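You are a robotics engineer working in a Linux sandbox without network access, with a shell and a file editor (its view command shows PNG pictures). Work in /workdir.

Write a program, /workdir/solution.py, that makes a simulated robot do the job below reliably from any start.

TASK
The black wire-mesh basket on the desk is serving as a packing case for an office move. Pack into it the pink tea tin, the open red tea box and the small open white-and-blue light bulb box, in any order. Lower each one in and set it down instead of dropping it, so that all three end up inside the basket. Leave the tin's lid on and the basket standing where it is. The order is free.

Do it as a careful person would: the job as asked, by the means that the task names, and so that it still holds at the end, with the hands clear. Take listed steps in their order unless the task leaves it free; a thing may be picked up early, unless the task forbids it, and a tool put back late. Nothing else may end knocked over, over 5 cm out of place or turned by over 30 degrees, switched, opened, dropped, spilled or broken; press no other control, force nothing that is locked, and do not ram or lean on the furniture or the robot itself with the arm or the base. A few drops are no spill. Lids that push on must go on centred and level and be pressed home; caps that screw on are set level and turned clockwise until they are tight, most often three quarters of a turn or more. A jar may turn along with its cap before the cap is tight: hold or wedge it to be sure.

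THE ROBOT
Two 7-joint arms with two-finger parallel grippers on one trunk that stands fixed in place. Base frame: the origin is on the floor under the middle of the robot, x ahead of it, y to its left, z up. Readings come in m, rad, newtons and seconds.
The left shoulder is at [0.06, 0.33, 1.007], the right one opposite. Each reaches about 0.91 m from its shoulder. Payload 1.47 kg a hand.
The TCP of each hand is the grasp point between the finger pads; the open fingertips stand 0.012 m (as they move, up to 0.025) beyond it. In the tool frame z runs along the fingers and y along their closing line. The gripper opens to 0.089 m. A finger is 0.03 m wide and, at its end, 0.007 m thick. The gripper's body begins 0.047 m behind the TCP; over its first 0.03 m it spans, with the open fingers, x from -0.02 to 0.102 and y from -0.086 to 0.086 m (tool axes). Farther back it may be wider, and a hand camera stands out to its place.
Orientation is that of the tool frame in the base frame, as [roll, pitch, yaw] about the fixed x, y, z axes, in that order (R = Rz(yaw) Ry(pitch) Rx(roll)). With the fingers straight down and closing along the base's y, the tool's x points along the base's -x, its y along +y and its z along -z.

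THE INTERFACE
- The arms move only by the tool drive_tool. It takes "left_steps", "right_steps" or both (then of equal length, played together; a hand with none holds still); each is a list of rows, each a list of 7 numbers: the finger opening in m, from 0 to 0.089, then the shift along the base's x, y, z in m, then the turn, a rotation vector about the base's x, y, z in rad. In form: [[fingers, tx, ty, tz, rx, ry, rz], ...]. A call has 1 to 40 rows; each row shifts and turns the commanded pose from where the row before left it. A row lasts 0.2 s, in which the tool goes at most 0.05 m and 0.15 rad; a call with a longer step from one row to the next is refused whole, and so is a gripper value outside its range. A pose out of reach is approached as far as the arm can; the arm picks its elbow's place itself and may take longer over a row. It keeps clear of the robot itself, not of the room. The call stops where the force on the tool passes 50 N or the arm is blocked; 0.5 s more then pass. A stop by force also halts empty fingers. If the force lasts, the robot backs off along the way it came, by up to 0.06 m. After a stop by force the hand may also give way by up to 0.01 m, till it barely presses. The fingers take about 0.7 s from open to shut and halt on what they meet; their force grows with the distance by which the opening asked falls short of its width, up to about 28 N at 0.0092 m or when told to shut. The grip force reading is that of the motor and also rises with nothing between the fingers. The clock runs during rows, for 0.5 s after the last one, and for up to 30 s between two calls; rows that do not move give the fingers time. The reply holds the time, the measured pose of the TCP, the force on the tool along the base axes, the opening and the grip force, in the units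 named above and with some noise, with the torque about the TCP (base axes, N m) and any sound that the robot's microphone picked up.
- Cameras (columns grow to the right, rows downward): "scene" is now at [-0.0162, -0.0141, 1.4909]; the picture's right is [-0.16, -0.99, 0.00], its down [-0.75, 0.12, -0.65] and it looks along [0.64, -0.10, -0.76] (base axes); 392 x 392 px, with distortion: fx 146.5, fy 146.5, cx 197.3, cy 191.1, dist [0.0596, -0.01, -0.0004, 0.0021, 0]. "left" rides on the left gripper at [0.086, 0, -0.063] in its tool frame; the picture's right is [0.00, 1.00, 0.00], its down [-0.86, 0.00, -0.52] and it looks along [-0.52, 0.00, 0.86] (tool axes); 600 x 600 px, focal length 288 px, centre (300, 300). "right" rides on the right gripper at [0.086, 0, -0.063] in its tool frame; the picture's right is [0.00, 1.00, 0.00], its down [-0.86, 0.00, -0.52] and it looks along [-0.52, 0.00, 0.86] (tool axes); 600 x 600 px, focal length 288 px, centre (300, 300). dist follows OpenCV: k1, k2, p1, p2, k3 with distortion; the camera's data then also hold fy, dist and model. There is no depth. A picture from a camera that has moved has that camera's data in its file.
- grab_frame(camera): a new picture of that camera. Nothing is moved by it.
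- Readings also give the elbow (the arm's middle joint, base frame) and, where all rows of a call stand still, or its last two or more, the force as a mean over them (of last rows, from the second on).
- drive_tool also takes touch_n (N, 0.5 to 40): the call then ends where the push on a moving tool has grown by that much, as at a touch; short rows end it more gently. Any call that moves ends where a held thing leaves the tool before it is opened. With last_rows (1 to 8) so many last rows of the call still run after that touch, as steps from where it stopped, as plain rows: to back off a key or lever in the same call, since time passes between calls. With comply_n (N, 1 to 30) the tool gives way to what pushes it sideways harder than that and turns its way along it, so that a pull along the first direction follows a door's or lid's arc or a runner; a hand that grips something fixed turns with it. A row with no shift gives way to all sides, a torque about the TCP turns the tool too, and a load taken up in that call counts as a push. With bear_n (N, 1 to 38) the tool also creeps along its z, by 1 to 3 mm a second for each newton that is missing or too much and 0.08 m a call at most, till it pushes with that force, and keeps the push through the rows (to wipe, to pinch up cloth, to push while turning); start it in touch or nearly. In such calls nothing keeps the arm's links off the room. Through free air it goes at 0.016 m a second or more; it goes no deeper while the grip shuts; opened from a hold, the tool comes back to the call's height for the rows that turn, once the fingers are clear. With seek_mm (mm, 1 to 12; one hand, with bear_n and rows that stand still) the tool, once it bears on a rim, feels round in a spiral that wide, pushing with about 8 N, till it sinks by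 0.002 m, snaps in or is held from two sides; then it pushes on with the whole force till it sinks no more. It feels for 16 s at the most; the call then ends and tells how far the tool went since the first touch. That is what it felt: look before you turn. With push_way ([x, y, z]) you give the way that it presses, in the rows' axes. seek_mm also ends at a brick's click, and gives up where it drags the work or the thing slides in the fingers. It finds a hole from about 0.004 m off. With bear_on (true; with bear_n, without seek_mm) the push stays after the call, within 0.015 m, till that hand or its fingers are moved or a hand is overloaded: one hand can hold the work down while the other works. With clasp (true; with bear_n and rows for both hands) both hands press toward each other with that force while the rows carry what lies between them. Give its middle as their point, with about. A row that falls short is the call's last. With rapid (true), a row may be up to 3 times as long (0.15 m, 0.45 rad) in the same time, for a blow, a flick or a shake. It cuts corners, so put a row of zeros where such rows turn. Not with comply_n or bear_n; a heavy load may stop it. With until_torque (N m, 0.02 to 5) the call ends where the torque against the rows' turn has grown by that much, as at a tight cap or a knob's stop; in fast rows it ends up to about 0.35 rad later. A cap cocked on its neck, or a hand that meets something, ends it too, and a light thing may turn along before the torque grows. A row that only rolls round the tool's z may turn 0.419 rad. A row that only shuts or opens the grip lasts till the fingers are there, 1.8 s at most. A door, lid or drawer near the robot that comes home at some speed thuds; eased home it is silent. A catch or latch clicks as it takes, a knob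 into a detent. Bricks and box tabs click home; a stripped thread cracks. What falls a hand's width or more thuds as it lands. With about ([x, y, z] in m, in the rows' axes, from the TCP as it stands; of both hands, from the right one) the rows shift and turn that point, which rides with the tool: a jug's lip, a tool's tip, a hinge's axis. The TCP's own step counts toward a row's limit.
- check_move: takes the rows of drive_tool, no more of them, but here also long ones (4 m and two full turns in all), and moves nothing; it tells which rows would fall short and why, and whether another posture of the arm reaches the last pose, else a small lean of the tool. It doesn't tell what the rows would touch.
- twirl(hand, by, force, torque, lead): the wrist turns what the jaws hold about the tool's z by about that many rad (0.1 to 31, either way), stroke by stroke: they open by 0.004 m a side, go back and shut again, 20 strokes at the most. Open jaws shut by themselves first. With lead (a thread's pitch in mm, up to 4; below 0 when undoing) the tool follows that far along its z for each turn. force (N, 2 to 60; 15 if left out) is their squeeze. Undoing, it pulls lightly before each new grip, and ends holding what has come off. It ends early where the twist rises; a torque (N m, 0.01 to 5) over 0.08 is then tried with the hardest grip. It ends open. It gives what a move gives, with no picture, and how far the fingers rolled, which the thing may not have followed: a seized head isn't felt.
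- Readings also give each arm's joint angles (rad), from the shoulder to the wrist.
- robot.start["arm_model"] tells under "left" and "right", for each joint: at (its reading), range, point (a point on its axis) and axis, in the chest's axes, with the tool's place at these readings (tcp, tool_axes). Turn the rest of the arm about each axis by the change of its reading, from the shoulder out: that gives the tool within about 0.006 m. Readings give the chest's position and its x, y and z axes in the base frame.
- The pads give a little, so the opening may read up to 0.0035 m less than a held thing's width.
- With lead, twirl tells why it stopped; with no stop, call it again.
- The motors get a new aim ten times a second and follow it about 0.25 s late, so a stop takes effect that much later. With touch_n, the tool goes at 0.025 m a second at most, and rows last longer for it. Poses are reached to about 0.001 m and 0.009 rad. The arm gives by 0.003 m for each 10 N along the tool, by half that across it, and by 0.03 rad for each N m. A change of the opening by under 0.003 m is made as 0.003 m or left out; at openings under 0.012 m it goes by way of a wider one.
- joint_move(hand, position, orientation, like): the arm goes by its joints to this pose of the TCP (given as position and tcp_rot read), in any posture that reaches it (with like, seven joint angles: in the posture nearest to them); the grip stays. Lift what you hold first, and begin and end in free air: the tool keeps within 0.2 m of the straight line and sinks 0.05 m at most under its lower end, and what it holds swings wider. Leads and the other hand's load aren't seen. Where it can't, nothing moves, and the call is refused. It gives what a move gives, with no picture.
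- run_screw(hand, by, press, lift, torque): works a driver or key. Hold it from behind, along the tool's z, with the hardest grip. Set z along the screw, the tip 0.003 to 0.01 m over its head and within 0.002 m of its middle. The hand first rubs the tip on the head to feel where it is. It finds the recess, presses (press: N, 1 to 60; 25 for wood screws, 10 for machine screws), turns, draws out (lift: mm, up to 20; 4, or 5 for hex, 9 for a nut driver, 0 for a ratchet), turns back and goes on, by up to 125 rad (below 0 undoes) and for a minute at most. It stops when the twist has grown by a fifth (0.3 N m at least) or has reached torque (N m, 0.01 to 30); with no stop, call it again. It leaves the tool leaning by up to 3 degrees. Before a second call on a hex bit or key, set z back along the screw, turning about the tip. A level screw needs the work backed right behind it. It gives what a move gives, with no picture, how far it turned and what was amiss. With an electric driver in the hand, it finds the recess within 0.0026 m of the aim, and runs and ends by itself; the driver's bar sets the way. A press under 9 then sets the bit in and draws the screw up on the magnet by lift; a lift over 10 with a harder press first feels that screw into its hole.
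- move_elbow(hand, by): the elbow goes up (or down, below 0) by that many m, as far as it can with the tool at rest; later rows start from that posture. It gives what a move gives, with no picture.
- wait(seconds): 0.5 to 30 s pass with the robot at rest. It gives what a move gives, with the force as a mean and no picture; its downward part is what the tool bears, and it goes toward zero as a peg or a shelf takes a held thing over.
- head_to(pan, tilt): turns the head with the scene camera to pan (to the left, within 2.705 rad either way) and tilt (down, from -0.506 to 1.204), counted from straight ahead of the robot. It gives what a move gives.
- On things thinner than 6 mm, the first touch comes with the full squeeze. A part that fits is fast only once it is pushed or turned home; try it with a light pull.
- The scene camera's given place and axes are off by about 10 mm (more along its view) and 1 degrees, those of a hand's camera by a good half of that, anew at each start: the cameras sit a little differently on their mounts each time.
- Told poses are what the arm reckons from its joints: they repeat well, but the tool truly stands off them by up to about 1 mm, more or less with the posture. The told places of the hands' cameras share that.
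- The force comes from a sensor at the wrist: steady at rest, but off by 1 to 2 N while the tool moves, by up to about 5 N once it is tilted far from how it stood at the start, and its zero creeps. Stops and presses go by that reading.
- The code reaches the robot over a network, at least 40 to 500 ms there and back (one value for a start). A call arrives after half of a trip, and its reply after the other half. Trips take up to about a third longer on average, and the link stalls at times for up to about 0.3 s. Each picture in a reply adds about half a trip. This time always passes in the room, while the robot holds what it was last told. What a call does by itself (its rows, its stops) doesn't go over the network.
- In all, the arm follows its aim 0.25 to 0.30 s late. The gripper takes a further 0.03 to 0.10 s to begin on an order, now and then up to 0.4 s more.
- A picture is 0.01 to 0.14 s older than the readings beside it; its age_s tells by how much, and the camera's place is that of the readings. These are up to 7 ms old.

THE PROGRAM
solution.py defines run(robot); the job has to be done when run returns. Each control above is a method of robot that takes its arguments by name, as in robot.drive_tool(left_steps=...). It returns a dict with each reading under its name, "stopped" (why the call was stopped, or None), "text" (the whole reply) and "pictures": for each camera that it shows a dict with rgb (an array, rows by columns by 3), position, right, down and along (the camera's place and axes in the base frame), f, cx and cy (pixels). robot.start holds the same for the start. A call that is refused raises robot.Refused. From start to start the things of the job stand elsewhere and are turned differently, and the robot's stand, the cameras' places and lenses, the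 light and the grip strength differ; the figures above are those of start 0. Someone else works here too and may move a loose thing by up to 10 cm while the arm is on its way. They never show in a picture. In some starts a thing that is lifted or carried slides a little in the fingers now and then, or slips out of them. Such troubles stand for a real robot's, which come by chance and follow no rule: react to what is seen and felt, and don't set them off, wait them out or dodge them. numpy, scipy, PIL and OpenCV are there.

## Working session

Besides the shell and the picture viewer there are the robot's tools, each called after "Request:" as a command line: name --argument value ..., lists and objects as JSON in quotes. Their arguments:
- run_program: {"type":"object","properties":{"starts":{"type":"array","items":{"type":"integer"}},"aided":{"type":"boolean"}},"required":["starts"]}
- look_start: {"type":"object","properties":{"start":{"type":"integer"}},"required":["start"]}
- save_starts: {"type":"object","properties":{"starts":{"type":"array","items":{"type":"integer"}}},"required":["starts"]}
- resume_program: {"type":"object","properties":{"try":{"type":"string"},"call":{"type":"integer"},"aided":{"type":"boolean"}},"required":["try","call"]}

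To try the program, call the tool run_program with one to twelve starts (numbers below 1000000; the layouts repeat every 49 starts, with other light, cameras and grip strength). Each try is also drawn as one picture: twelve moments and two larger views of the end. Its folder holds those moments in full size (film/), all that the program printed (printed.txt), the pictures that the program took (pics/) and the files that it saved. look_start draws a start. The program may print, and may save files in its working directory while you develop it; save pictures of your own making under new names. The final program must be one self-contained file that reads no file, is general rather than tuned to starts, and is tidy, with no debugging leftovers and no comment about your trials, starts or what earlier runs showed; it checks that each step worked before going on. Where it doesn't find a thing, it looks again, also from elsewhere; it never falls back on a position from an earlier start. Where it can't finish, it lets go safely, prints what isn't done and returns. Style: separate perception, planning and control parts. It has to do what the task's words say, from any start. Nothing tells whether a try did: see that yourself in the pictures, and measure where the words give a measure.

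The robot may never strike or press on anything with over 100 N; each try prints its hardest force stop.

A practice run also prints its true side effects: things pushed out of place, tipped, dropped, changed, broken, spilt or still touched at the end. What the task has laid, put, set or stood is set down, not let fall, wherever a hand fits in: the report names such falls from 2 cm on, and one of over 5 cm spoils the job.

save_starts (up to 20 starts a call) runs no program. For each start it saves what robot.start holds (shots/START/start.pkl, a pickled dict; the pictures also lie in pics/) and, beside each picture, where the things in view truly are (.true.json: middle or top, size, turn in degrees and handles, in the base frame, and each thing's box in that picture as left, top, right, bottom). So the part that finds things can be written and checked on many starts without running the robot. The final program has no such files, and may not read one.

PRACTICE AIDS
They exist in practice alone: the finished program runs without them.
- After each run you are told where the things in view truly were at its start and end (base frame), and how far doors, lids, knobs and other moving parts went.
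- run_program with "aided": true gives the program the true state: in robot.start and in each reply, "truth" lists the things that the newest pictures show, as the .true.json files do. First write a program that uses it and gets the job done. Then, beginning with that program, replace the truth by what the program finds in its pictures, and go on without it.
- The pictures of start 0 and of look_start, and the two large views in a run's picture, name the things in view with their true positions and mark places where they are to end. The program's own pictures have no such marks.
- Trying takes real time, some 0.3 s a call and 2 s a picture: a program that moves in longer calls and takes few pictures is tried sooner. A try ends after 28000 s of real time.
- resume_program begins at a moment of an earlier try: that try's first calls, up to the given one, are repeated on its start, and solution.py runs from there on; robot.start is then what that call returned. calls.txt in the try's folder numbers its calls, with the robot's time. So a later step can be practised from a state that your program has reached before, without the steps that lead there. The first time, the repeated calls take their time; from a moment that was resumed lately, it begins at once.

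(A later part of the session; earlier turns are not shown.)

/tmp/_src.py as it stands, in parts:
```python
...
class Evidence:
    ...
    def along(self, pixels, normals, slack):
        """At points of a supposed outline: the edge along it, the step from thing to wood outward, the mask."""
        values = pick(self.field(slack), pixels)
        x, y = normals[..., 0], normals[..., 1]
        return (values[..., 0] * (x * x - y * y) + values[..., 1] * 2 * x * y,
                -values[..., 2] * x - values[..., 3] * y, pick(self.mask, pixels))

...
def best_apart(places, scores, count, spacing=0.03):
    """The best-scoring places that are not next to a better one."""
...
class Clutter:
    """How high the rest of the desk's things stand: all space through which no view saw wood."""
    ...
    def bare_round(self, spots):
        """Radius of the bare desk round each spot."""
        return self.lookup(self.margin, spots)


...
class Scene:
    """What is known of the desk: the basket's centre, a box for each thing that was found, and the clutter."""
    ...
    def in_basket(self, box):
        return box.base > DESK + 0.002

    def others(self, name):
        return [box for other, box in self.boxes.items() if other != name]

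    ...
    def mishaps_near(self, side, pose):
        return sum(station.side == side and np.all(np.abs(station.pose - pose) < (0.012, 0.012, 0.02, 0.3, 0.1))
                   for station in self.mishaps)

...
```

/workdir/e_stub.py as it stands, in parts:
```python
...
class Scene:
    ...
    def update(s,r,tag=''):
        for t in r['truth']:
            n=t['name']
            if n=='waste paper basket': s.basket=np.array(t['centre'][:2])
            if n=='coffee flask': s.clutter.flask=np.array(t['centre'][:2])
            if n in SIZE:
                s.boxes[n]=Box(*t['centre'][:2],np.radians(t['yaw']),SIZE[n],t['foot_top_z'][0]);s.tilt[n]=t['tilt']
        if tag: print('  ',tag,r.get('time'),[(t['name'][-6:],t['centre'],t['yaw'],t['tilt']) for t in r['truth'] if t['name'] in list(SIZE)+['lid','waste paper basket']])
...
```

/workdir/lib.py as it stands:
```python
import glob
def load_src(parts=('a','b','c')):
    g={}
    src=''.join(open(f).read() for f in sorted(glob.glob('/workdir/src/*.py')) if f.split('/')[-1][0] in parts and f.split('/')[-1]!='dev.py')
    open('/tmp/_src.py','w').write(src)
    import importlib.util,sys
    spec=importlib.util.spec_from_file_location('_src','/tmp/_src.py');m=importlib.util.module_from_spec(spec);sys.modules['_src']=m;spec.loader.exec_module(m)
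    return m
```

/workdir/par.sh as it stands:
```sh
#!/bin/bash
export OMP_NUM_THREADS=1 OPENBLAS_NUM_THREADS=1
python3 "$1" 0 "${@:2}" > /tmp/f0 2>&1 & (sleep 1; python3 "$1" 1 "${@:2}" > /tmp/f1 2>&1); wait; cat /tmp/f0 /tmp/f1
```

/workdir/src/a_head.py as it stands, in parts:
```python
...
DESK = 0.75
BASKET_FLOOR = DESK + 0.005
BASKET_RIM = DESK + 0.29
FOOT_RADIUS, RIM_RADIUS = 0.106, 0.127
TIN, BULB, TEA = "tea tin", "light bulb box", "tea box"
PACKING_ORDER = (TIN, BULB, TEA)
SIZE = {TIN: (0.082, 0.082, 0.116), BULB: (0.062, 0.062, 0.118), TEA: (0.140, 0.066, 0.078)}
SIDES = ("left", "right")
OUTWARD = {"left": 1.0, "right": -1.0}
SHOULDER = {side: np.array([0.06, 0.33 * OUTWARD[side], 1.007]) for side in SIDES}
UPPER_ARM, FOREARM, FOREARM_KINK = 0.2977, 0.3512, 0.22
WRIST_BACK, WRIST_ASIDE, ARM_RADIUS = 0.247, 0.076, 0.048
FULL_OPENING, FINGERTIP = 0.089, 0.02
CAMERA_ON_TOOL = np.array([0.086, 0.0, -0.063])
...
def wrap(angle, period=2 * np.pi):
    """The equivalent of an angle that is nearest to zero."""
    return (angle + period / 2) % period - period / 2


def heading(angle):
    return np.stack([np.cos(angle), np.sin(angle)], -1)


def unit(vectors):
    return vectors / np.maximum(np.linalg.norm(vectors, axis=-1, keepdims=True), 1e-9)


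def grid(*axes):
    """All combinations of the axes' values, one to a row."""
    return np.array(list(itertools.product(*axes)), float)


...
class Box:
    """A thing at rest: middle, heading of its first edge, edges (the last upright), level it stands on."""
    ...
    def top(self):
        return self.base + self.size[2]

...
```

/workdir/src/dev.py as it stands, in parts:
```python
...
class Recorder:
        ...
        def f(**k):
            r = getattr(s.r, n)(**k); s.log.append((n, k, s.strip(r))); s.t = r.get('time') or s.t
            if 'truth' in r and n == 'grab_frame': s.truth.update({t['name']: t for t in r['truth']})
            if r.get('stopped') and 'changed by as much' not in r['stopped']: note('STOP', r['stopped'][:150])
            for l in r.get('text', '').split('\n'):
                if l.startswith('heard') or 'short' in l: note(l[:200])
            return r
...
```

```bash
cd /workdir && cat > src/c_plan.py <<'E'


# =============================================================================
# Planning
#
# A hand's pose is (x, y, z, yaw, pitch): the TCP, the heading of the camera's
# side of the tool, and the swing of the fingers from plumb toward that heading.
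# Where a pose is too far for the arm, the tool also leans outward as needed.
# =============================================================================

PACK, SHIFT, TURN, TIP = "pack", "shift", "turn", "tip"
CARRY_HEIGHT = BASKET_RIM + 0.15
USABLE_REACH, USABLE_TWIST, LEAST_WRIST_BEND = 0.632, 2.85, 0.25
GRIP_DEPTHS = (0.032, 0.024, 0.015)
STRAIGHT_RISE, SWERVE_RISE = 0.045, 0.08
SIDE_ROOM = 0.007
AMPLE_ROOM, FAIR_ROOM, LEAST_ROOM = 0.020, 0.007, 0.001
RELAY_COST, LID_LIFT_COST, GOOD_ENOUGH = 2.0, 10.0, 2.5
TIP_DEPTH, TIP_BEHIND, TIP_FOOT = 0.009, 0.012, 0.035
TIP_ANGLE, TIP_SWING = 1.535, 0.66
FOREARM_BALLS = np.vstack([grid(np.linspace(0, 0.32, 17), (0.0,), (ARM_RADIUS,)),
                           grid(np.linspace(0, 0.14, 8), (0.07,), (0.036,)),
                           grid((0.0,), (-0.025, 0.035), (0.038,))])
PALM_POINTS = np.vstack([grid((-0.02, 0.02), (-0.05, -0.025, 0, 0.025, 0.05), (-0.047,)),
                         grid((-0.04, 0.04), (-0.035, 0, 0.035), (-0.08,)),
                         grid((0.06, 0.08, 0.102), (-0.02, 0, 0.02), (-0.047,)),
                         grid((0.102,), (-0.02, 0.02), (-0.08,))])
FINGER_PROFILE = ((0.0, FINGERTIP), (0.007, FINGERTIP), (0.013, -0.015),
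                  (0.022, -0.03), (0.0415, -0.047), (0.0415, -0.07))
SKIN = np.array([f for f in grid(np.linspace(-1, 1, 5), np.linspace(-1, 1, 5), (-1, 1))
                 if np.abs(f[:2]).max() == 1])


def bearing(side, xy):
    """Heading from a shoulder to points."""
    offset = np.asarray(xy)[..., :2] - SHOULDER[side][:2]
    return np.arctan2(offset[..., 1], offset[..., 0])


def span(side, xy):
    return np.linalg.norm(np.asarray(xy)[..., :2] - SHOULDER[side][:2], axis=-1)


def nearer_side(xy):
    return min(SIDES, key=lambda side: span(side, xy))


def upright_axes(yaw, pitch):
    """Tool axes (columns) without any lean."""
    angles = np.stack(np.broadcast_arrays(np.pi, -np.asarray(pitch), yaw), -1)
    return Rotation.from_euler("xyz", angles).as_matrix()


def forearm_way(side, wrists, kink=FOREARM_KINK):
    """Direction of the forearm toward each place of the wrist, with the elbow up."""
    out = wrists - SHOULDER[side]
    length = np.linalg.norm(out, axis=1)
    bend = np.arccos(np.clip((FOREARM ** 2 + length ** 2 - UPPER_ARM ** 2) / (2 * FOREARM * length), -1, 1))
    slope = bend + kink - np.arcsin(out[:, 2] / length)
    return np.c_[unit(out[:, :2]) * np.cos(slope)[:, None], -np.sin(slope)]


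def wrist_of(side, poses, axes):
    """The wrist lies behind the tool and a little aside, toward the elbow."""
    finger_way = axes[:, :, 2]
    wrists = flanges = poses[:, :3] - WRIST_BACK * finger_way
    for _ in range(3):
        way = forearm_way(side, wrists)
        wrists = flanges - WRIST_ASIDE * unit(way - finger_way * (way * finger_way).sum(1, keepdims=True))
    return wrists


def out_of_reach(side, poses, axes):
    return np.linalg.norm(wrist_of(side, poses, axes) - SHOULDER[side], axis=1) > USABLE_REACH


def comfortable(side, poses):
    """Whether the arm reaches poses without a lean, with its wrist bent downward and not wound up."""
    axes = upright_axes(poses[:, 3], poses[:, 4])
    way = forearm_way(side, wrist_of(side, poses, axes))
    bend = (np.cross(way, axes[:, :, 2]) * unit(np.cross([0, 0, 1], way))).sum(1)
    twist = np.abs(poses[:, 3] - bearing(side, poses))
    return ~out_of_reach(side, poses, axes) & (bend > LEAST_WRIST_BEND) & (twist < USABLE_TWIST)


def tool_axes(side, poses):
    """Tool axes of poses, with the least outward lean that brings each within reach."""
    axes = upright_axes(poses[:, 3], poses[:, 4])
    far = np.flatnonzero(out_of_reach(side, poses, axes))
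    if len(far):
        leans = np.linspace(0.01, 1.0, 100)
        hinges = np.c_[heading(bearing(side, poses[far]) - np.pi / 2), np.zeros(len(far))]
        turns = Rotation.from_rotvec((hinges[:, None] * leans[:, None]).reshape(-1, 3)).as_matrix()
        leaning = turns @ np.repeat(axes[far], len(leans), 0)
        still_far = out_of_reach(side, np.repeat(poses[far], len(leans), 0), leaning).reshape(len(far), -1)
        still_far[:, -1] = False
        axes[far] = leaning.reshape(len(far), -1, 3, 3)[np.arange(len(far)), still_far.argmin(1)]
    return axes


def arm_balls(side, poses, axes):
    """Centres and radii of balls that fill the forearm, its outward bow, and the wrist."""
    wrists = wrist_of(side, poses, axes)
    back = -forearm_way(side, wrists, FOREARM_KINK - FOREARM_SAG)
    outward = OUTWARD[side] * unit(np.cross(back, [0, 0, 1]))
    forearm = wrists[:, None] + FOREARM_BALLS[:, :1] * back[:, None] + FOREARM_BALLS[:, 1:2] * outward[:, None]
    neck = poses[:, None, :3] - np.linspace(0.10, WRIST_BACK, 6)[:, None] * axes[:, None, :, 2]
    return np.concatenate([forearm, neck], 1), np.r_[FOREARM_BALLS[:, 2], [ARM_RADIUS] * 6]


def hand_points(opening):
    """Points on the hand's surface, in the tool frame."""
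    fingers = [(x, way * (opening / 2 + out), z)
               for x in (-0.015, 0.015) for way in (-1, 1) for out, z in FINGER_PROFILE]
    return np.vstack([fingers, PALM_POINTS])


def basket_distance(points, centre, inside):
    """Distance of points from the basket's wall, negative on its wrong side."""
    radial = np.linalg.norm(points[..., :2] - centre, axis=-1) - FOOT_RADIUS
    height = points[..., 2] - DESK
    flare, depth = RIM_RADIUS - FOOT_RADIUS, BASKET_RIM - DESK
    share = np.clip((radial * flare + height * depth) / (flare ** 2 + depth ** 2), 0, 1)
    distance = np.hypot(radial - share * flare, height - share * depth)
    wrong = (share < 1) & ((radial > share * flare) == inside)
    return np.where(wrong, -distance, distance) - 0.003


@dataclass(frozen=True)
class Grip:
    """How a thing sits in a hand: its edges (along the hand's heading, across the jaws,
    upright), the hand's pitch, and the TCP's place ahead of its middle and under its top."""
    size: tuple
    pitch: float
    ahead: float
    depth: float

    @property
    def snug_opening(self):
        return min(FULL_OPENING, self.size[1] + 2 * SIDE_ROOM)

    @property
    def own_box(self):
        return Box(-self.ahead, 0.0, 0.0, self.size, self.depth - self.size[2])

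    @property
    def fits_palm(self):
        return self.own_box.distance(PALM_POINTS @ upright_axes(0.0, self.pitch).T).min() > FAIR_ROOM

    @property
    def lowest_in_basket(self):
        """The least height of the TCP at which the wrist is still above the rim."""
        return BASKET_RIM + ARM_RADIUS + FAIR_ROOM - WRIST_BACK * np.cos(self.pitch)

    def poses(self, places, base):
        """Hand poses that have the thing resting at places (x, y, hand's yaw) on a level."""
        xy = places[:, :2] + self.ahead * heading(places[:, 2])
        z = np.full(len(places), base + self.size[2] - self.depth)
        return np.c_[xy, z, places[:, 2], np.full(len(places), self.pitch)]

    def in_tool(self, fractions):
        """Points of the thing in the tool frame."""
        return self.own_box.points(fractions) @ upright_axes(0.0, self.pitch)

    def turned(self, swing=np.pi / 2):
        """The grip after a quarter turn that brings the gripped end up, with the hand swinging so far along."""
        way = -np.sign(self.ahead)
        long, _, high = self.size
        return Grip(self.size[::-1], self.pitch - way * swing,
                    way * (high / 2 - self.depth), long / 2 - abs(self.ahead))


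@dataclass(frozen=True)
class Station:
    """A hand's pose at a thing or at a place for it. The way up from it begins straight
    and then swerves by so much in x and y."""
    side: str
    grip: Grip
    pose: np.ndarray
    opening: float
    swerve: np.ndarray
    cost: float = 0.0

    @property
    def box(self):
        x, y = self.pose[:2] - self.grip.ahead * heading(self.pose[3])
        return Box(x, y, self.pose[3], self.grip.size, self.pose[2] + self.grip.depth - self.grip.size[2])

    def risen(self, rise):
        aside = self.swerve * np.clip((rise - STRAIGHT_RISE) / SWERVE_RISE, 0, 1)
        return self.pose + np.r_[aside, rise, 0, 0]

    @property
    def overhead(self):
        return self.risen(CARRY_HEIGHT - self.pose[2])

    @property
    def way_up(self):
        return [self.risen(STRAIGHT_RISE), self.risen(STRAIGHT_RISE + SWERVE_RISE), self.overhead]

    def following(self, old, new):
        """The same station for a thing that has turned out to stand a little differently."""
        turn = new.yaw - old.yaw
        xy = new.xy + self.grip.ahead * heading(self.pose[3] + turn)
        return replace(self, pose=np.r_[xy, self.pose[2], self.pose[3] + turn, self.pose[4]])

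    def landed_at(self, pose):
        """The same station after a touch-down at a pose; a small rise means that the thing slid in the fingers."""
        rise = pose[2] - self.pose[2]
        slide = rise if -0.01 < rise < self.grip.depth + FINGERTIP else 0.0
        return replace(self, pose=pose, grip=replace(self.grip, depth=self.grip.depth - slide))

    def tipping(self):
        """Poses that roll the gripped thing over the far edge of its foot, and the station at their end.
        The hand swings along until the thing is past its balance; from there on it pivots in the fingers."""
        way = -np.sign(self.grip.ahead)
        behind, above = TIP_FOOT + abs(self.grip.ahead), self.pose[2] - DESK
        tilts = np.linspace(0, TIP_ANGLE, 21)
        advance = behind * (1 - np.cos(tilts)) + above * np.sin(tilts)
        rise = behind * np.sin(tilts) - above * (1 - np.cos(tilts))
        arc = self.pose + np.c_[np.outer(way * advance, heading(self.pose[3])), rise,
                                0 * tilts, -way * np.minimum(tilts, TIP_SWING)]
        grip = self.grip.turned(TIP_SWING)
        return arc, replace(self, grip=grip, pose=raised(arc[-1], DESK + grip.size[2] - grip.depth))


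@dataclass(frozen=True)
class Move:
    """One handling of a thing, with the rough cost of all that is then needed to get it into the basket."""
    kind: str
    grasp: Station
    cost: float


def raised(pose, z):
    return np.r_[pose[:2], z, pose[3:]]


def by_cost(options):
    return sorted(options, key=lambda option: option.cost)


def cheapest(options):
    return min(filter(None, options), key=lambda option: option.cost, default=None)


def cost_of(option):
    return option.cost if option else np.inf


def tightness(room):
    return 100 * max(AMPLE_ROOM - room, 0) + 200 * max(FAIR_ROOM - room, 0) if room > LEAST_ROOM else np.inf


class Planner:
    """Chooses moves, grips and places for a thing that keep hand, arm and load clear of all that the scene knows of."""

    def __init__(self, scene, name):
        self.scene, self.name = scene, name
        self.others = scene.others(name)
        self.packed = [box for box in self.others if scene.in_basket(box)]
        self.slots = {}

    def clearance(self, points, inside):
        """Distance of points from the basket's wall and the other things."""
        return np.min([basket_distance(points, self.scene.basket, inside)]
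                      + [box.distance(points) for box in self.others], 0)

    def room(self, station, poses, laden=True):
        """Least free distance at each pose, and how deep the hand dips into the clutter."""
        box = station.box
        inside = self.scene.in_basket(box)
        axes = tool_axes(station.side, poses)
        hand, load = (poses[:, None, :3] + np.einsum("nij,kj->nki", axes, points)
                      for points in (hand_points(station.opening), station.grip.in_tool(SKIN)))
        arm, radii = arm_balls(station.side, poses, axes)
        gaps = [self.clearance(hand, inside), self.clearance(arm, inside) - radii, hand[..., 2] - DESK + 0.008]
        if laden:
            brush = 0.0 if inside else 0.012
            gaps += [basket_distance(load, self.scene.basket, inside) + brush]
            gaps += [other.distance(load) + brush for other in self.others if other.top > box.base + 0.01]
        return np.concatenate(gaps, 1).min(1), 0.0 if inside else self.scene.clutter.dip(hand).max()

    def way_cost(self, station, lead_in=(), laden=True):
        """How risky and awkward a station is, with the poses that lead to it and its whole way up."""
        side, grip, pose = station.side, station.grip, station.pose
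        way = [*lead_in, *map(station.risen, np.arange(0, CARRY_HEIGHT - pose[2], 0.02))]
        rooms, dip = self.room(station, np.array(way), laden)
        twist = abs(pose[3] - bearing(side, pose))
        return (tightness(rooms.min()) + 20 * dip + 1.5 * abs(grip.pitch) + 25 * (GRIP_DEPTHS[0] - grip.depth)
                + 0.5 * max(twist - 1.8, 0) + 5 * max(twist - 2.6, 0) + 5 * max(span(side, pose) - 0.6, 0)
                + 4 * self.scene.mishaps_near(side, pose))

    def stations(self, side, grip, places, base, opening, swerve=np.zeros(2), keep=4):
        """The best of the places (x, y, yaw) as stations."""
        ahead = bearing(side, places)
        poses = grip.poses(np.c_[places[:, :2], ahead + wrap(places[:, 2] - ahead)], base)
        poses = poses[comfortable(side, poses) & comfortable(side, poses + [0, 0, STRAIGHT_RISE, 0, 0])]
        if not len(poses):
            return []
        found = [Station(side, grip, pose, opening, swerve) for pose in poses]
        rooms, _ = self.room(found[0], poses)
        found = [replace(found[i], cost=self.way_cost(found[i]))
                 for i in np.argsort(-rooms)[:keep] if rooms[i] > LEAST_ROOM]
        return by_cost(station for station in found if station.cost < np.inf)

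    def grasps(self, box, grips, skews=(0.0,)):
        """Stations for taking a thing with each of the grips (pitch, share of its half length ahead, depth)."""
        away = box.xy - self.scene.basket
        swerve = unit(away) * 0.04 * (FOOT_RADIUS < np.linalg.norm(away) < 0.24)
        found = []
        for quarter, (pitch, ahead, depth) in itertools.product((0, 1), grips):
            grip = Grip((box.size[quarter], box.size[1 - quarter], box.size[2]), pitch, ahead, depth)
            spare = FULL_OPENING - grip.size[1]
            if spare < 0.006 or abs(ahead) > grip.size[0] / 2 - 0.015 or not grip.fits_palm:
                continue
            for side, skew in itertools.product(SIDES, skews):
                if abs(skew) < 14 * spare:
                    places = np.array([(box.x, box.y, box.yaw + skew + (quarter + half) * np.pi / 2) for half in (0, 2)])
                    opening = min(grip.snug_opening + 0.04 * abs(skew) + 0.02 * (len(skews) == 1), FULL_OPENING)
                    found += [replace(station, cost=station.cost + 3 * abs(skew) + 30 * abs(ahead))
                              for station in self.stations(side, grip, places, box.base, opening, swerve)]
        return by_cost(found)

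    def plain_grasps(self, box):
        return self.grasps(box, grid(np.linspace(-0.5, 0.5, 5), (0.0,), GRIP_DEPTHS))

    def awkward_grasps(self, box):
        """Steep, off the middle or askew. The tin is only taken near its middle, clear of its lid."""
        offsets = (-0.015, 0.015) if self.name == TIN else (-0.035, -0.015, 0.015, 0.035)
        return self.grasps(box, grid(np.linspace(-0.75, 0.75, 7), offsets, GRIP_DEPTHS[2:]), (0.0, -0.2, 0.2, -0.36, 0.36))

    def turning_grasps(self, box):
        """Grasps slanting over one end of a thing, from which the hand can turn it to rest as it is to be packed."""
        reach = (max(box.size) if self.name == BULB else min(box.size[:2])) / 2 - GRIP_DEPTHS[1]
        grips = [(way * pitch, -way * reach, 0.02) for way in (-1, 1) for pitch in (0.65, 0.785, 0.92)]
        return [grasp for grasp in self.grasps(box, grips)
                if self.rests_right(grasp.grip.size[::-1]) and grasp.grip.turned().fits_palm]

    def rests_right(self, size):
        """The bulb box is packed standing, the others lying."""
        return (size[2] == max(size)) == (self.name == BULB)

    def basket_spots(self):
        """The level to pack on, yaws, and (spot, cost) pairs: the middle of the floor, or of the highest packed thing."""
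        if not self.packed:
            away = heading(bearing(nearer_side(self.scene.basket), self.scene.basket))
            spots = [(self.scene.basket + shift * away, 25 * shift) for shift in (0.0, 0.01, 0.02)]
            return BASKET_FLOOR, np.arange(12) * np.pi / 6, spots
        support = max(self.packed, key=lambda box: box.top)
        inward = unit(self.scene.basket - support.xy)
        spots = [(support.xy + shift * inward, 150 * shift) for shift in (0.0, 0.008, 0.016)]
        return support.top, support.yaw + np.arange(4) * np.pi / 2, spots

    def slot(self, side, grip):
        """The best station for setting the held thing down in the basket, or None."""
        if (side, grip) not in self.slots:
            level, yaws, spots = self.basket_spots()
            self.slots[side, grip] = cheapest(
                replace(station, cost=station.cost + cost) for (x, y), cost in spots
                for station in self.stations(side, grip, grid((x,), (y,), yaws), level, grip.snug_opening))
        return self.slots[side, grip]

    def packing(self, grasps):
        """The best move with which one arm takes the thing and packs it, or None."""
        best = None
        for grasp in grasps[:24]:
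            slot = grasp.cost < cost_of(best) and self.slot(grasp.side, grasp.grip)
            best = cheapest([best, slot and Move(PACK, grasp, grasp.cost + slot.cost)])
        return best

    def tipping_cost(self, grasp):
        """The cost of laying the tin on its side from a grasp, and of packing it from there."""
        arc, end = grasp.tipping()
        lying, clutter = end.box, self.scene.clutter
        lane = replace(lying, size=(lying.size[0], *SIZE[TIN][1:])).points(SKIN)
        inland = clutter.inland(lying.middle)
        if not (end.grip.fits_palm and comfortable(grasp.side, arc).all()
                and inland > 0.035 and clutter.bare_round(lane).min() > 0.0):
            return np.inf
        return (self.way_cost(end, arc[::2], laden=False) + tightness(self.clearance(lane, False).min() - 0.008)
                + 40 * max(0.07 - inland, 0) + tightness(clutter.bare_round(lane).min() + 0.005) / 2)

    def tipping(self, box):
        """The best move that lays the standing tin on its side, or None."""
        grips = [(way * pitch, -way * TIP_BEHIND, TIP_DEPTH) for way in (-1, 1) for pitch in (0.0, 0.22, 0.44, 0.66)]
        moves = by_cost(Move(TIP, grasp, grasp.cost + self.tipping_cost(grasp)) for grasp in self.grasps(box, grips))
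        best, ends = None, []
        for move in moves:
            lying = move.grasp.tipping()[1].box
            if move.cost < cost_of(best) and all(np.linalg.norm(lying.xy - xy) > 0.02 for xy in ends):
                ends.append(lying.xy)
                grasps = self.plain_grasps(lying)
                onward = min(cost_of(self.packing(grasps)), cost_of(cheapest(grasps)) + RELAY_COST + GOOD_ENOUGH / 2)
                best = cheapest([best, replace(move, cost=move.cost + onward)])
        return best if cost_of(best) < np.inf else None

    def prospect(self, box):
        """Roughly, the cost of getting the thing into the basket from a spot of the desk."""
        if self.rests_right(box.size):
            return cost_of(self.packing(self.plain_grasps(box)))
        return cost_of(self.tipping(box) if self.name == TIN else cheapest(self.turning_grasps(box)))

    def desk_spots(self, side, packer, size, near):
        """Free spots of the desk that both arms reach, the handiest first."""
        spots = grid(np.arange(0.36, 0.72, 0.02), np.arange(-0.6, 0.61, 0.02))
        radius = np.hypot(*size[:2]) / 2
        spans = np.stack([span(side, spots), span(packer, spots)])
        from_basket = np.linalg.norm(spots - self.scene.basket, axis=1) - radius
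        from_things = np.min([np.ones(len(spots))] + [
            box.distance(np.c_[spots, np.full(len(spots), box.middle[2])]) for box in self.others], 0) - radius
        inland = self.scene.clutter.inland(spots)
        free = ((spans.max(0) < 0.72) & (spans.min(0) > 0.33) & (from_basket > 0.14) & (from_things > 0.03)
                & (inland > 0.06) & (self.scene.clutter.bare_round(spots) > radius))
        cost = (np.maximum(spans.max(0) - 0.6, 0) + np.maximum(0.21 - from_basket, 0) + np.maximum(0.09 - from_things, 0)
                + 0.6 * np.maximum(0.11 - inland, 0) + 0.03 * np.linalg.norm(spots - near, axis=1))
        return best_apart(spots[free], -cost[free], 5, 0.035)

    def staging(self, side, grip, near):
        """A station at which to leave the held thing on the desk, with the cost of all that follows; or None."""
        best = None
        for packer in sorted(SIDES, key=lambda arm: span(arm, self.scene.basket)):
            for spot in self.desk_spots(side, packer, grip.size, near):
                middle = (bearing(side, spot) + bearing(packer, spot)) / 2
                places = np.array([(*spot, middle + turn) for turn in np.linspace(-2.4, 2.4, 9)])
                for station in self.stations(side, grip, places, DESK, FULL_OPENING, keep=9)[:3]:
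                    if station.cost < cost_of(best):
                        best = cheapest([best, replace(station, cost=station.cost + self.prospect(station.box))])
                if cost_of(best) < GOOD_ENOUGH + 1.5 * abs(grip.pitch):
                    return best
        return best if cost_of(best) < np.inf else None

    def destination(self, kind, grasp):
        """Where to set the thing down after taking it, or None."""
        if kind == PACK:
            return self.slot(grasp.side, grasp.grip)
        return self.staging(grasp.side, grasp.grip.turned() if kind == TURN else grasp.grip, grasp.pose[:2])

    def relay(self, kind, grasps, best, penalty):
        """The better of a move and the best one that leaves the thing elsewhere on the desk."""
        for side in SIDES:
            for grasp in [grasp for grasp in grasps if grasp.side == side][:2]:
                station = grasp.cost + penalty < cost_of(best) and self.destination(kind, grasp)
                if station:
                    best = cheapest([best, Move(kind, grasp, grasp.cost + penalty + station.cost)])
                    break
        return best

    def next_move(self, box):
        """The best next move for the thing, or None."""
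        grasps = self.plain_grasps(box)
        if cost_of(cheapest(grasps)) > 1.5:
            grasps = by_cost(grasps + self.awkward_grasps(box))
        if self.rests_right(box.size):
            return self.relay(SHIFT, grasps, self.packing(grasps), RELAY_COST)
        if self.name == TIN:
            return self.relay(SHIFT, grasps, self.tipping(box), LID_LIFT_COST)
        return self.relay(SHIFT, grasps, self.relay(TURN, self.turning_grasps(box), None, 0.0), 4 * RELAY_COST)


def camera_pose(place, yaw, pitch):
    """The hand's pose that has its camera at a place."""
    return np.r_[place - upright_axes(yaw, pitch) @ CAMERA_ON_TOOL, yaw, pitch]


DESK_TOURS = (
    ((0.45, 0.40, 1.32, -1.2, 0.30), (0.52, 0.15, 1.32, -0.3, 0.55),
     (0.42, 0.33, 1.30, 0.0, 0.80), (0.52, 0.50, 1.28, 1.0, 0.35)),
    ((0.42, 0.05, 1.30, -0.6, 0.70), (0.64, 0.22, 1.28, -0.3, 0.60),
     (0.64, 0.46, 1.28, 0.3, 0.60), (0.42, 0.64, 1.28, 0.6, 0.65)))


def desk_tour(side, tour):
    """Poses from which a hand's camera sees its half of the desk; tours give the left camera's place, yaw and pitch."""
    outward = OUTWARD[side]
    return [camera_pose([x, y * outward, z], yaw * outward, pitch) for x, y, z, yaw, pitch in tour]


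def tour_round(side, xy, spread):
    """Poses from which a hand's camera looks down on a spot from three sides."""
    poses = []
    for out, aside in ((-0.5, -1.0), (0.5, 0.0), (-0.5, 1.0)):
        radius = np.clip(span(side, xy) + out * spread, 0.38, 0.68)
        angle = np.clip(bearing(side, xy) + aside * spread / radius, -1.1, 1.1)
        poses.append(camera_pose(np.r_[SHOULDER[side][:2] + radius * heading(angle), 1.28], angle, 0.55))
    return poses
E
sed -i 's/^UPPER_ARM, FOREARM, FOREARM_KINK = 0.2977, 0.3512, 0.22/UPPER_ARM, FOREARM, FOREARM_KINK, FOREARM_SAG = 0.2977, 0.3512, 0.22, 0.08/; s/^PACKING_ORDER = (TIN, BULB, TEA)/PACKING_ORDER = (BULB, TIN, TEA)/' src/a_head.py
cat > tplan.py <<'E'
import pickle,sys,time,numpy as np
from lib import load_src
M=load_src();L={}
for p in (0,1): L.update(pickle.load(open(f'scenes{p}.pkl','rb')))
L=dict(sorted(L.items()))
def scene(s):
    sc=M.Scene();sc.basket=L[s]['basket'];sc.boxes={n:M.Box(*b) for n,b in L[s]['boxes'].items()}
    sc.clutter=M.Clutter.__new__(M.Clutter);sc.clutter.__dict__.update(L[s]['clutter']);return sc
def room(pl,st,lead=(),laden=True):
    way=[*lead,*map(st.risen,np.arange(0,M.CARRY_HEIGHT-st.pose[2],0.02))];return pl.room(st,np.array(way),laden)[0].min()*1000
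def pack(sc,n):
    out='';kinds=[]
    for k in range(5):
        t=time.time();pl=M.Planner(sc,n);m=pl.next_move(sc.boxes[n])
        if m is None: return out+' NOPLAN',False,kinds
        g=m.grasp;kinds.append((m.kind,sc.boxes[n].size==M.SIZE[n]))
        if m.kind==M.TIP: arc,s=g.tipping();r=room(pl,s,arc,False)
        else: s=pl.destination(m.kind,g);r=room(pl,s)
        out+=f" [{g.side[0]} {m.kind} p{g.grip.pitch:+.2f} d{g.grip.depth*1000:.0f} a{g.grip.ahead*1000:.0f} r{room(pl,g):.0f}/{r:.0f} c{m.cost:.1f}"+('' if m.kind==M.PACK else f" @{s.box.x:.2f},{s.box.y:.2f}")+f" {time.time()-t:.0f}s]"
        sc.boxes[n]=s.box
        if m.kind==M.PACK: return out,True,kinds
    return out+' LOOP',False,kinds
if __name__=='__main__':
    for s in list(L)[int(sys.argv[1])::2]:
        sc=scene(s);print(s,' |'.join(pack(sc,n)[0] for n in M.PACKING_ORDER),flush=True)
E
time ./par.sh tplan.py
```

```text
0  [l pack p+0.00 d24 a0 r82/19 c1.0 0s] | [r tip p+0.66 d9 a-12 r36/39 c3.1 @0.66,-0.44 0s] [r pack p+0.00 d32 a0 r38/13 c0.7 0s] | [r pack p+0.00 d32 a0 r34/20 c0.0 0s]
2  [r pack p+0.00 d32 a0 r25/9 c1.5 0s] | [r shift p+0.00 d32 a0 r42/62 c13.8 @0.70,-0.40 11s] [r tip p-0.22 d9 a12 r21/30 c3.4 @0.69,-0.49 0s] [r pack p+0.00 d32 a0 r28/15 c0.8 0s] | [r pack p+0.00 d32 a0 r34/21 c0.1 0s]
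4  [l shift p+0.00 d32 a0 r74/74 c2.8 @0.48,0.08 1s] [r pack p+0.25 d32 a0 r64/23 c0.8 0s] | [r shift p+0.00 d32 a0 r34/31 c12.6 @0.44,0.06 18s] [l tip p-0.00 d9 a12 r43/34 c2.6 @0.46,0.15 1s] [r pack p+0.00 d32 a0 r38/15 c0.6 0s] | [r pack p+0.00 d32 a0 r34/21 c0.0 0s]
6  [l pack p+0.25 d32 a0 r51/18 c0.9 0s] | [r tip p+0.44 d9 a-12 r84/36 c5.2 @0.56,-0.30 0s] [r shift p+0.00 d32 a0 r38/38 c3.3 @0.50,-0.22 1s] [l pack p+0.25 d32 a0 r35/28 c1.3 0s] | [l pack p+0.25 d32 a0 r23/23 c1.1 0s]
8  [l shift p+0.00 d32 a0 r74/36 c3.2 @0.50,0.14 1s] [r pack p+0.25 d32 a0 r26/22 c1.2 0s] | [r tip p+0.44 d9 a-12 r11/14 c4.4 @0.65,-0.37 0s] [r pack p+0.00 d32 a0 r38/15 c0.7 0s] | [r pack p+0.00 d32 a0 r34/21 c0.1 0s]
10  [l pack p+0.25 d24 a0 r14/22 c2.0 0s] | [r shift p+0.00 d32 a0 r72/38 c13.3 @0.48,0.02 13s] [r tip p+0.66 d9 a-12 r64/20 c3.1 @0.56,-0.03 0s] [l pack p+0.25 d32 a0 r26/28 c1.1 0s] | [l pack p+0.25 d32 a0 r31/23 c1.5 0s]
12  [l pack p+0.00 d24 a0 r82/19 c1.1 0s] | [r shift p+0.00 d32 a0 r54/72 c12.9 @0.60,-0.60 9s] [r tip p-0.00 d9 a12 r73/34 c2.7 @0.52,-0.64 0s] [r pack p+0.00 d32 a0 r38/13 c0.7 0s] | [r pack p+0.00 d32 a0 r34/20 c0.0 0s]
14  [r pack p+0.00 d15 a0 r21/10 c1.8 0s] | [r shift p+0.00 d32 a0 r28/26 c12.8 @0.48,0.06 16s] [l tip p-0.44 d9 a12 r25/25 c2.8 @0.52,0.14 0s] [r pack p+0.00 d32 a0 r38/15 c0.8 0s] | [r pack p+0.00 d32 a0 r34/21 c0.0 0s]
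16  [l pack p+0.25 d32 a0 r48/19 c0.9 0s] | [r tip p+0.44 d9 a-12 r29/29 c3.3 @0.63,-0.06 0s] [l pack p+0.00 d32 a0 r19/15 c1.0 0s] | [r shift p+0.00 d32 a0 r34/34 c2.0 @0.54,-0.04 0s] [l pack p+0.00 d32 a0 r24/21 c0.0 0s]
18  [l pack p+0.00 d24 a0 r82/19 c1.0 0s] | [r tip p-0.22 d9 a12 r14/11 c7.9 @0.68,-0.40 0s] [r pack p+0.00 d32 a0 r7/13 c2.1 0s] | [r pack p+0.00 d32 a0 r34/20 c0.0 0s]
20  [l pack p+0.25 d32 a0 r71/22 c1.0 0s] | [r tip p-0.66 d9 a12 r30/7 c4.6 @0.51,-0.16 0s] [r pack p+0.25 d32 a0 r27/28 c1.2 0s] | [r pack p+0.25 d15 a0 r48/40 c2.0 0s]
22  [l pack p+0.25 d32 a0 r71/23 c0.8 0s] | [r tip p+0.00 d9 a-12 r55/6 c8.1 @0.59,-0.21 0s] [r pack p+0.25 d32 a0 r5/28 c3.1 0s] | [l pack p+0.00 d32 a0 r34/21 c0.2 0s]
24  [l pack p+0.25 d32 a0 r71/23 c0.9 0s] | [r tip p-0.44 d9 a12 r28/28 c2.6 @0.56,-0.56 0s] [r pack p+0.00 d32 a0 r38/15 c0.5 0s] | [r pack p+0.00 d32 a0 r34/21 c0.0 0s]
26  [r pack p+0.25 d32 a0 r20/20 c0.8 0s] | [r tip p+0.66 d9 a-12 r53/39 c3.5 @0.71,-0.47 0s] [r pack p+0.00 d32 a0 r38/15 c0.8 0s] | [r pack p+0.00 d32 a0 r34/21 c0.0 0s]
28  [l pack p+0.25 d32 a0 r71/23 c0.9 0s] | [r tip p-0.44 d9 a12 r84/36 c2.6 @0.60,-0.51 0s] [r pack p+0.00 d32 a0 r38/15 c0.6 0s] | [r pack p+0.00 d32 a0 r34/21 c0.1 0s]
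30  [l pack p+0.00 d32 a0 r42/9 c1.4 0s] | [r tip p-0.22 d9 a12 r52/23 c6.0 @0.61,-0.44 0s] [r pack p+0.50 d15 a0 r20/13 c3.8 0s] | [r shift p+0.00 d32 a0 r34/34 c3.0 @0.50,-0.10 0s] [l pack p+0.25 d32 a0 r31/23 c1.0 0s]
32  [l pack p+0.25 d32 a0 r71/23 c0.8 0s] | [r tip p-0.44 d9 a12 r36/36 c2.8 @0.61,-0.23 0s] [r pack p+0.00 d32 a0 r38/15 c0.8 0s] | [r pack p+0.25 d32 a0 r14/23 c1.7 0s]
34  [l pack p+0.25 d32 a0 r31/23 c0.9 0s] | [l tip p-0.00 d9 a12 r81/32 c2.6 @0.50,-0.00 1s] [l pack p+0.00 d32 a0 r38/15 c0.5 0s] | [l pack p+0.00 d32 a0 r34/21 c0.4 0s]
39  [l shift p+0.00 d32 a0 r74/58 c2.8 @0.54,0.04 1s] [r pack p+0.25 d32 a0 r42/20 c0.8 0s] | [r tip p-0.00 d9 a12 r22/14 c4.8 @0.61,-0.57 0s] [r pack p+0.00 d24 a0 r10/16 c1.9 0s] | [r pack p+0.00 d32 a0 r34/21 c0.0 0s]
1  [l pack p+0.25 d32 a0 r71/20 c0.8 0s] | [r shift p+0.00 d32 a0 r72/72 c13.1 @0.58,-0.04 22s] [l tip p-0.00 d9 a12 r38/34 c2.7 @0.49,-0.07 0s] [l pack p+0.00 d32 a0 r38/15 c0.5 0s] | [r shift p+0.00 d32 a0 r34/34 c2.0 @0.52,-0.06 0s] [l pack p+0.00 d32 a0 r23/21 c0.0 0s]
3  [l pack p+0.25 d32 a0 r71/23 c0.9 0s] | [r tip p-0.44 d9 a12 r44/36 c2.7 @0.54,-0.47 0s] [r pack p+0.00 d32 a0 r38/15 c0.7 0s] | [r pack p+0.00 d32 a0 r34/21 c0.2 0s]
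5  [l pack p+0.25 d32 a0 r71/23 c0.9 0s] | [r tip p+0.66 d9 a-12 r65/39 c3.1 @0.62,-0.59 0s] [r pack p+0.00 d32 a0 r38/15 c0.8 0s] | [r pack p+0.25 d32 a0 r31/23 c1.0 0s]
7  [l pack p+0.25 d32 a0 r71/22 c0.8 0s] | [r tip p-0.44 d9 a12 r73/36 c3.4 @0.57,-0.20 0s] [l pack p+0.25 d32 a0 r35/28 c1.4 0s] | [r shift p+0.00 d32 a0 r34/34 c2.1 @0.50,-0.10 0s] [l pack p+0.00 d32 a0 r30/21 c0.1 0s]
9  [l pack p+0.25 d32 a0 r71/23 c0.9 0s] | [r tip p-0.00 d9 a12 r85/32 c2.6 @0.64,-0.36 0s] [r pack p+0.00 d32 a0 r19/15 c0.6 0s] | [r pack p+0.00 d32 a0 r34/21 c0.0 0s]
11  [l shift p+0.00 d32 a0 r74/45 c2.9 @0.50,0.10 1s] [r pack p+0.25 d32 a0 r42/23 c0.9 0s] | [r tip p-0.44 d9 a12 r31/4 c4.7 @0.57,-0.38 0s] [r pack p+0.00 d32 a0 r38/15 c0.5 0s] | [r pack p+0.00 d32 a0 r34/21 c0.0 0s]
13  [l pack p+0.00 d24 a0 r67/19 c1.0 0s] | [r tip p-0.66 d9 a12 r90/23 c3.1 @0.53,-0.29 0s] [r pack p+0.25 d32 a0 r31/21 c0.8 0s] | [r pack p+0.00 d32 a0 r34/19 c0.1 0s]
15  [l shift p+0.00 d32 a0 r74/43 c3.1 @0.54,0.10 1s] [r pack p+0.25 d32 a0 r27/23 c1.0 0s] | [r shift p+0.00 d32 a0 r63/46 c12.8 @0.60,-0.56 9s] [r tip p-0.00 d9 a12 r40/34 c2.5 @0.55,-0.63 0s] [r pack p+0.00 d32 a0 r38/15 c0.5 0s] | [r pack p+0.00 d32 a0 r34/21 c0.0 0s]
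17  [l pack p+0.00 d24 a0 r82/18 c1.4 0s] | [r shift p+0.00 d32 a0 r25/51 c12.6 @0.50,-0.34 11s] [r tip p+0.00 d9 a-12 r76/33 c2.6 @0.50,-0.43 0s] [r pack p+0.00 d32 a0 r32/14 c0.6 0s] | [r pack p+0.00 d32 a0 r34/20 c0.1 0s]
19  [l pack p+0.25 d32 a0 r71/23 c0.9 0s] | [r tip p+0.44 d9 a-12 r39/36 c3.4 @0.64,-0.06 0s] [l pack p+0.00 d32 a0 r31/15 c1.0 0s] | [l pack p+0.25 d32 a0 r31/23 c1.3 0s]
21  [l shift p+0.00 d32 a0 r74/68 c3.9 @0.54,0.14 2s] [r pack p+0.00 d32 a0 r17/9 c1.9 0s] | [r shift p+0.00 d32 a0 r25/70 c13.4 @0.58,-0.60 7s] [r tip p-0.44 d9 a12 r28/28 c3.3 @0.52,-0.67 0s] [r pack p+0.00 d32 a0 r38/15 c0.6 0s] | [r pack p+0.00 d32 a0 r34/21 c0.1 0s]
23  [l pack p+0.00 d32 a0 r25/9 c1.1 0s] | [r shift p+0.00 d32 a0 r72/58 c13.7 @0.54,-0.08 13s] [r tip p-0.44 d9 a12 r33/29 c3.3 @0.58,-0.16 0s] [l pack p+0.25 d32 a0 r28/28 c1.3 0s] | [r shift p+0.00 d32 a0 r34/34 c2.3 @0.54,-0.10 0s] [l pack p+0.00 d32 a0 r27/21 c0.2 0s]
25  [l pack p+0.25 d32 a0 r71/23 c0.8 0s] | [r tip p-0.44 d9 a12 r91/8 c4.1 @0.57,-0.16 0s] [r pack p+0.00 d32 a0 r38/15 c0.9 0s] | [r pack p+0.25 d32 a0 r31/23 c1.1 0s]
27  [l pack p+0.25 d32 a0 r47/18 c1.2 0s] | [r tip p+0.44 d9 a-12 r37/36 c5.4 @0.65,-0.41 0s] [r shift p+0.00 d32 a0 r38/19 c2.8 @0.50,-0.04 1s] [l pack p+0.00 d32 a0 r20/15 c0.7 0s] | [r shift p+0.00 d32 a0 r34/34 c3.1 @0.50,-0.12 0s] [l pack p+0.25 d32 a0 r31/23 c1.1 0s]
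29  [l shift p+0.00 d32 a0 r74/37 c3.0 @0.48,0.12 1s] [r pack p+0.25 d32 a0 r39/23 c1.0 0s] | [r tip p-0.44 d9 a12 r82/36 c2.5 @0.51,-0.60 0s] [r pack p+0.00 d32 a0 r38/15 c0.5 0s] | [r pack p+0.00 d32 a0 r34/21 c0.0 0s]
31  [l pack p+0.25 d32 a0 r71/23 c0.9 0s] | [r tip p-0.44 d9 a12 r21/21 c2.5 @0.54,-0.37 0s] [r pack p+0.00 d32 a0 r38/15 c0.5 0s] | [r pack p+0.00 d32 a0 r34/21 c0.0 0s]
33  [l pack p+0.25 d32 a0 r71/23 c0.9 0s] | [r tip p-0.44 d9 a12 r54/21 c2.8 @0.54,-0.26 0s] [r pack p+0.00 d32 a0 r24/15 c0.8 0s] | [r pack p+0.25 d32 a0 r31/23 c1.1 0s]
35  [l pack p+0.00 d24 a0 r44/19 c0.8 0s] | [r tip p-0.44 d9 a12 r91/36 c2.7 @0.45,-0.57 1s] [r pack p+0.00 d32 a0 r38/13 c0.7 0s] | [r pack p+0.00 d32 a0 r34/19 c0.1 0s]
real	1m29.861s
user	2m54.354s
sys	0m0.065s
```

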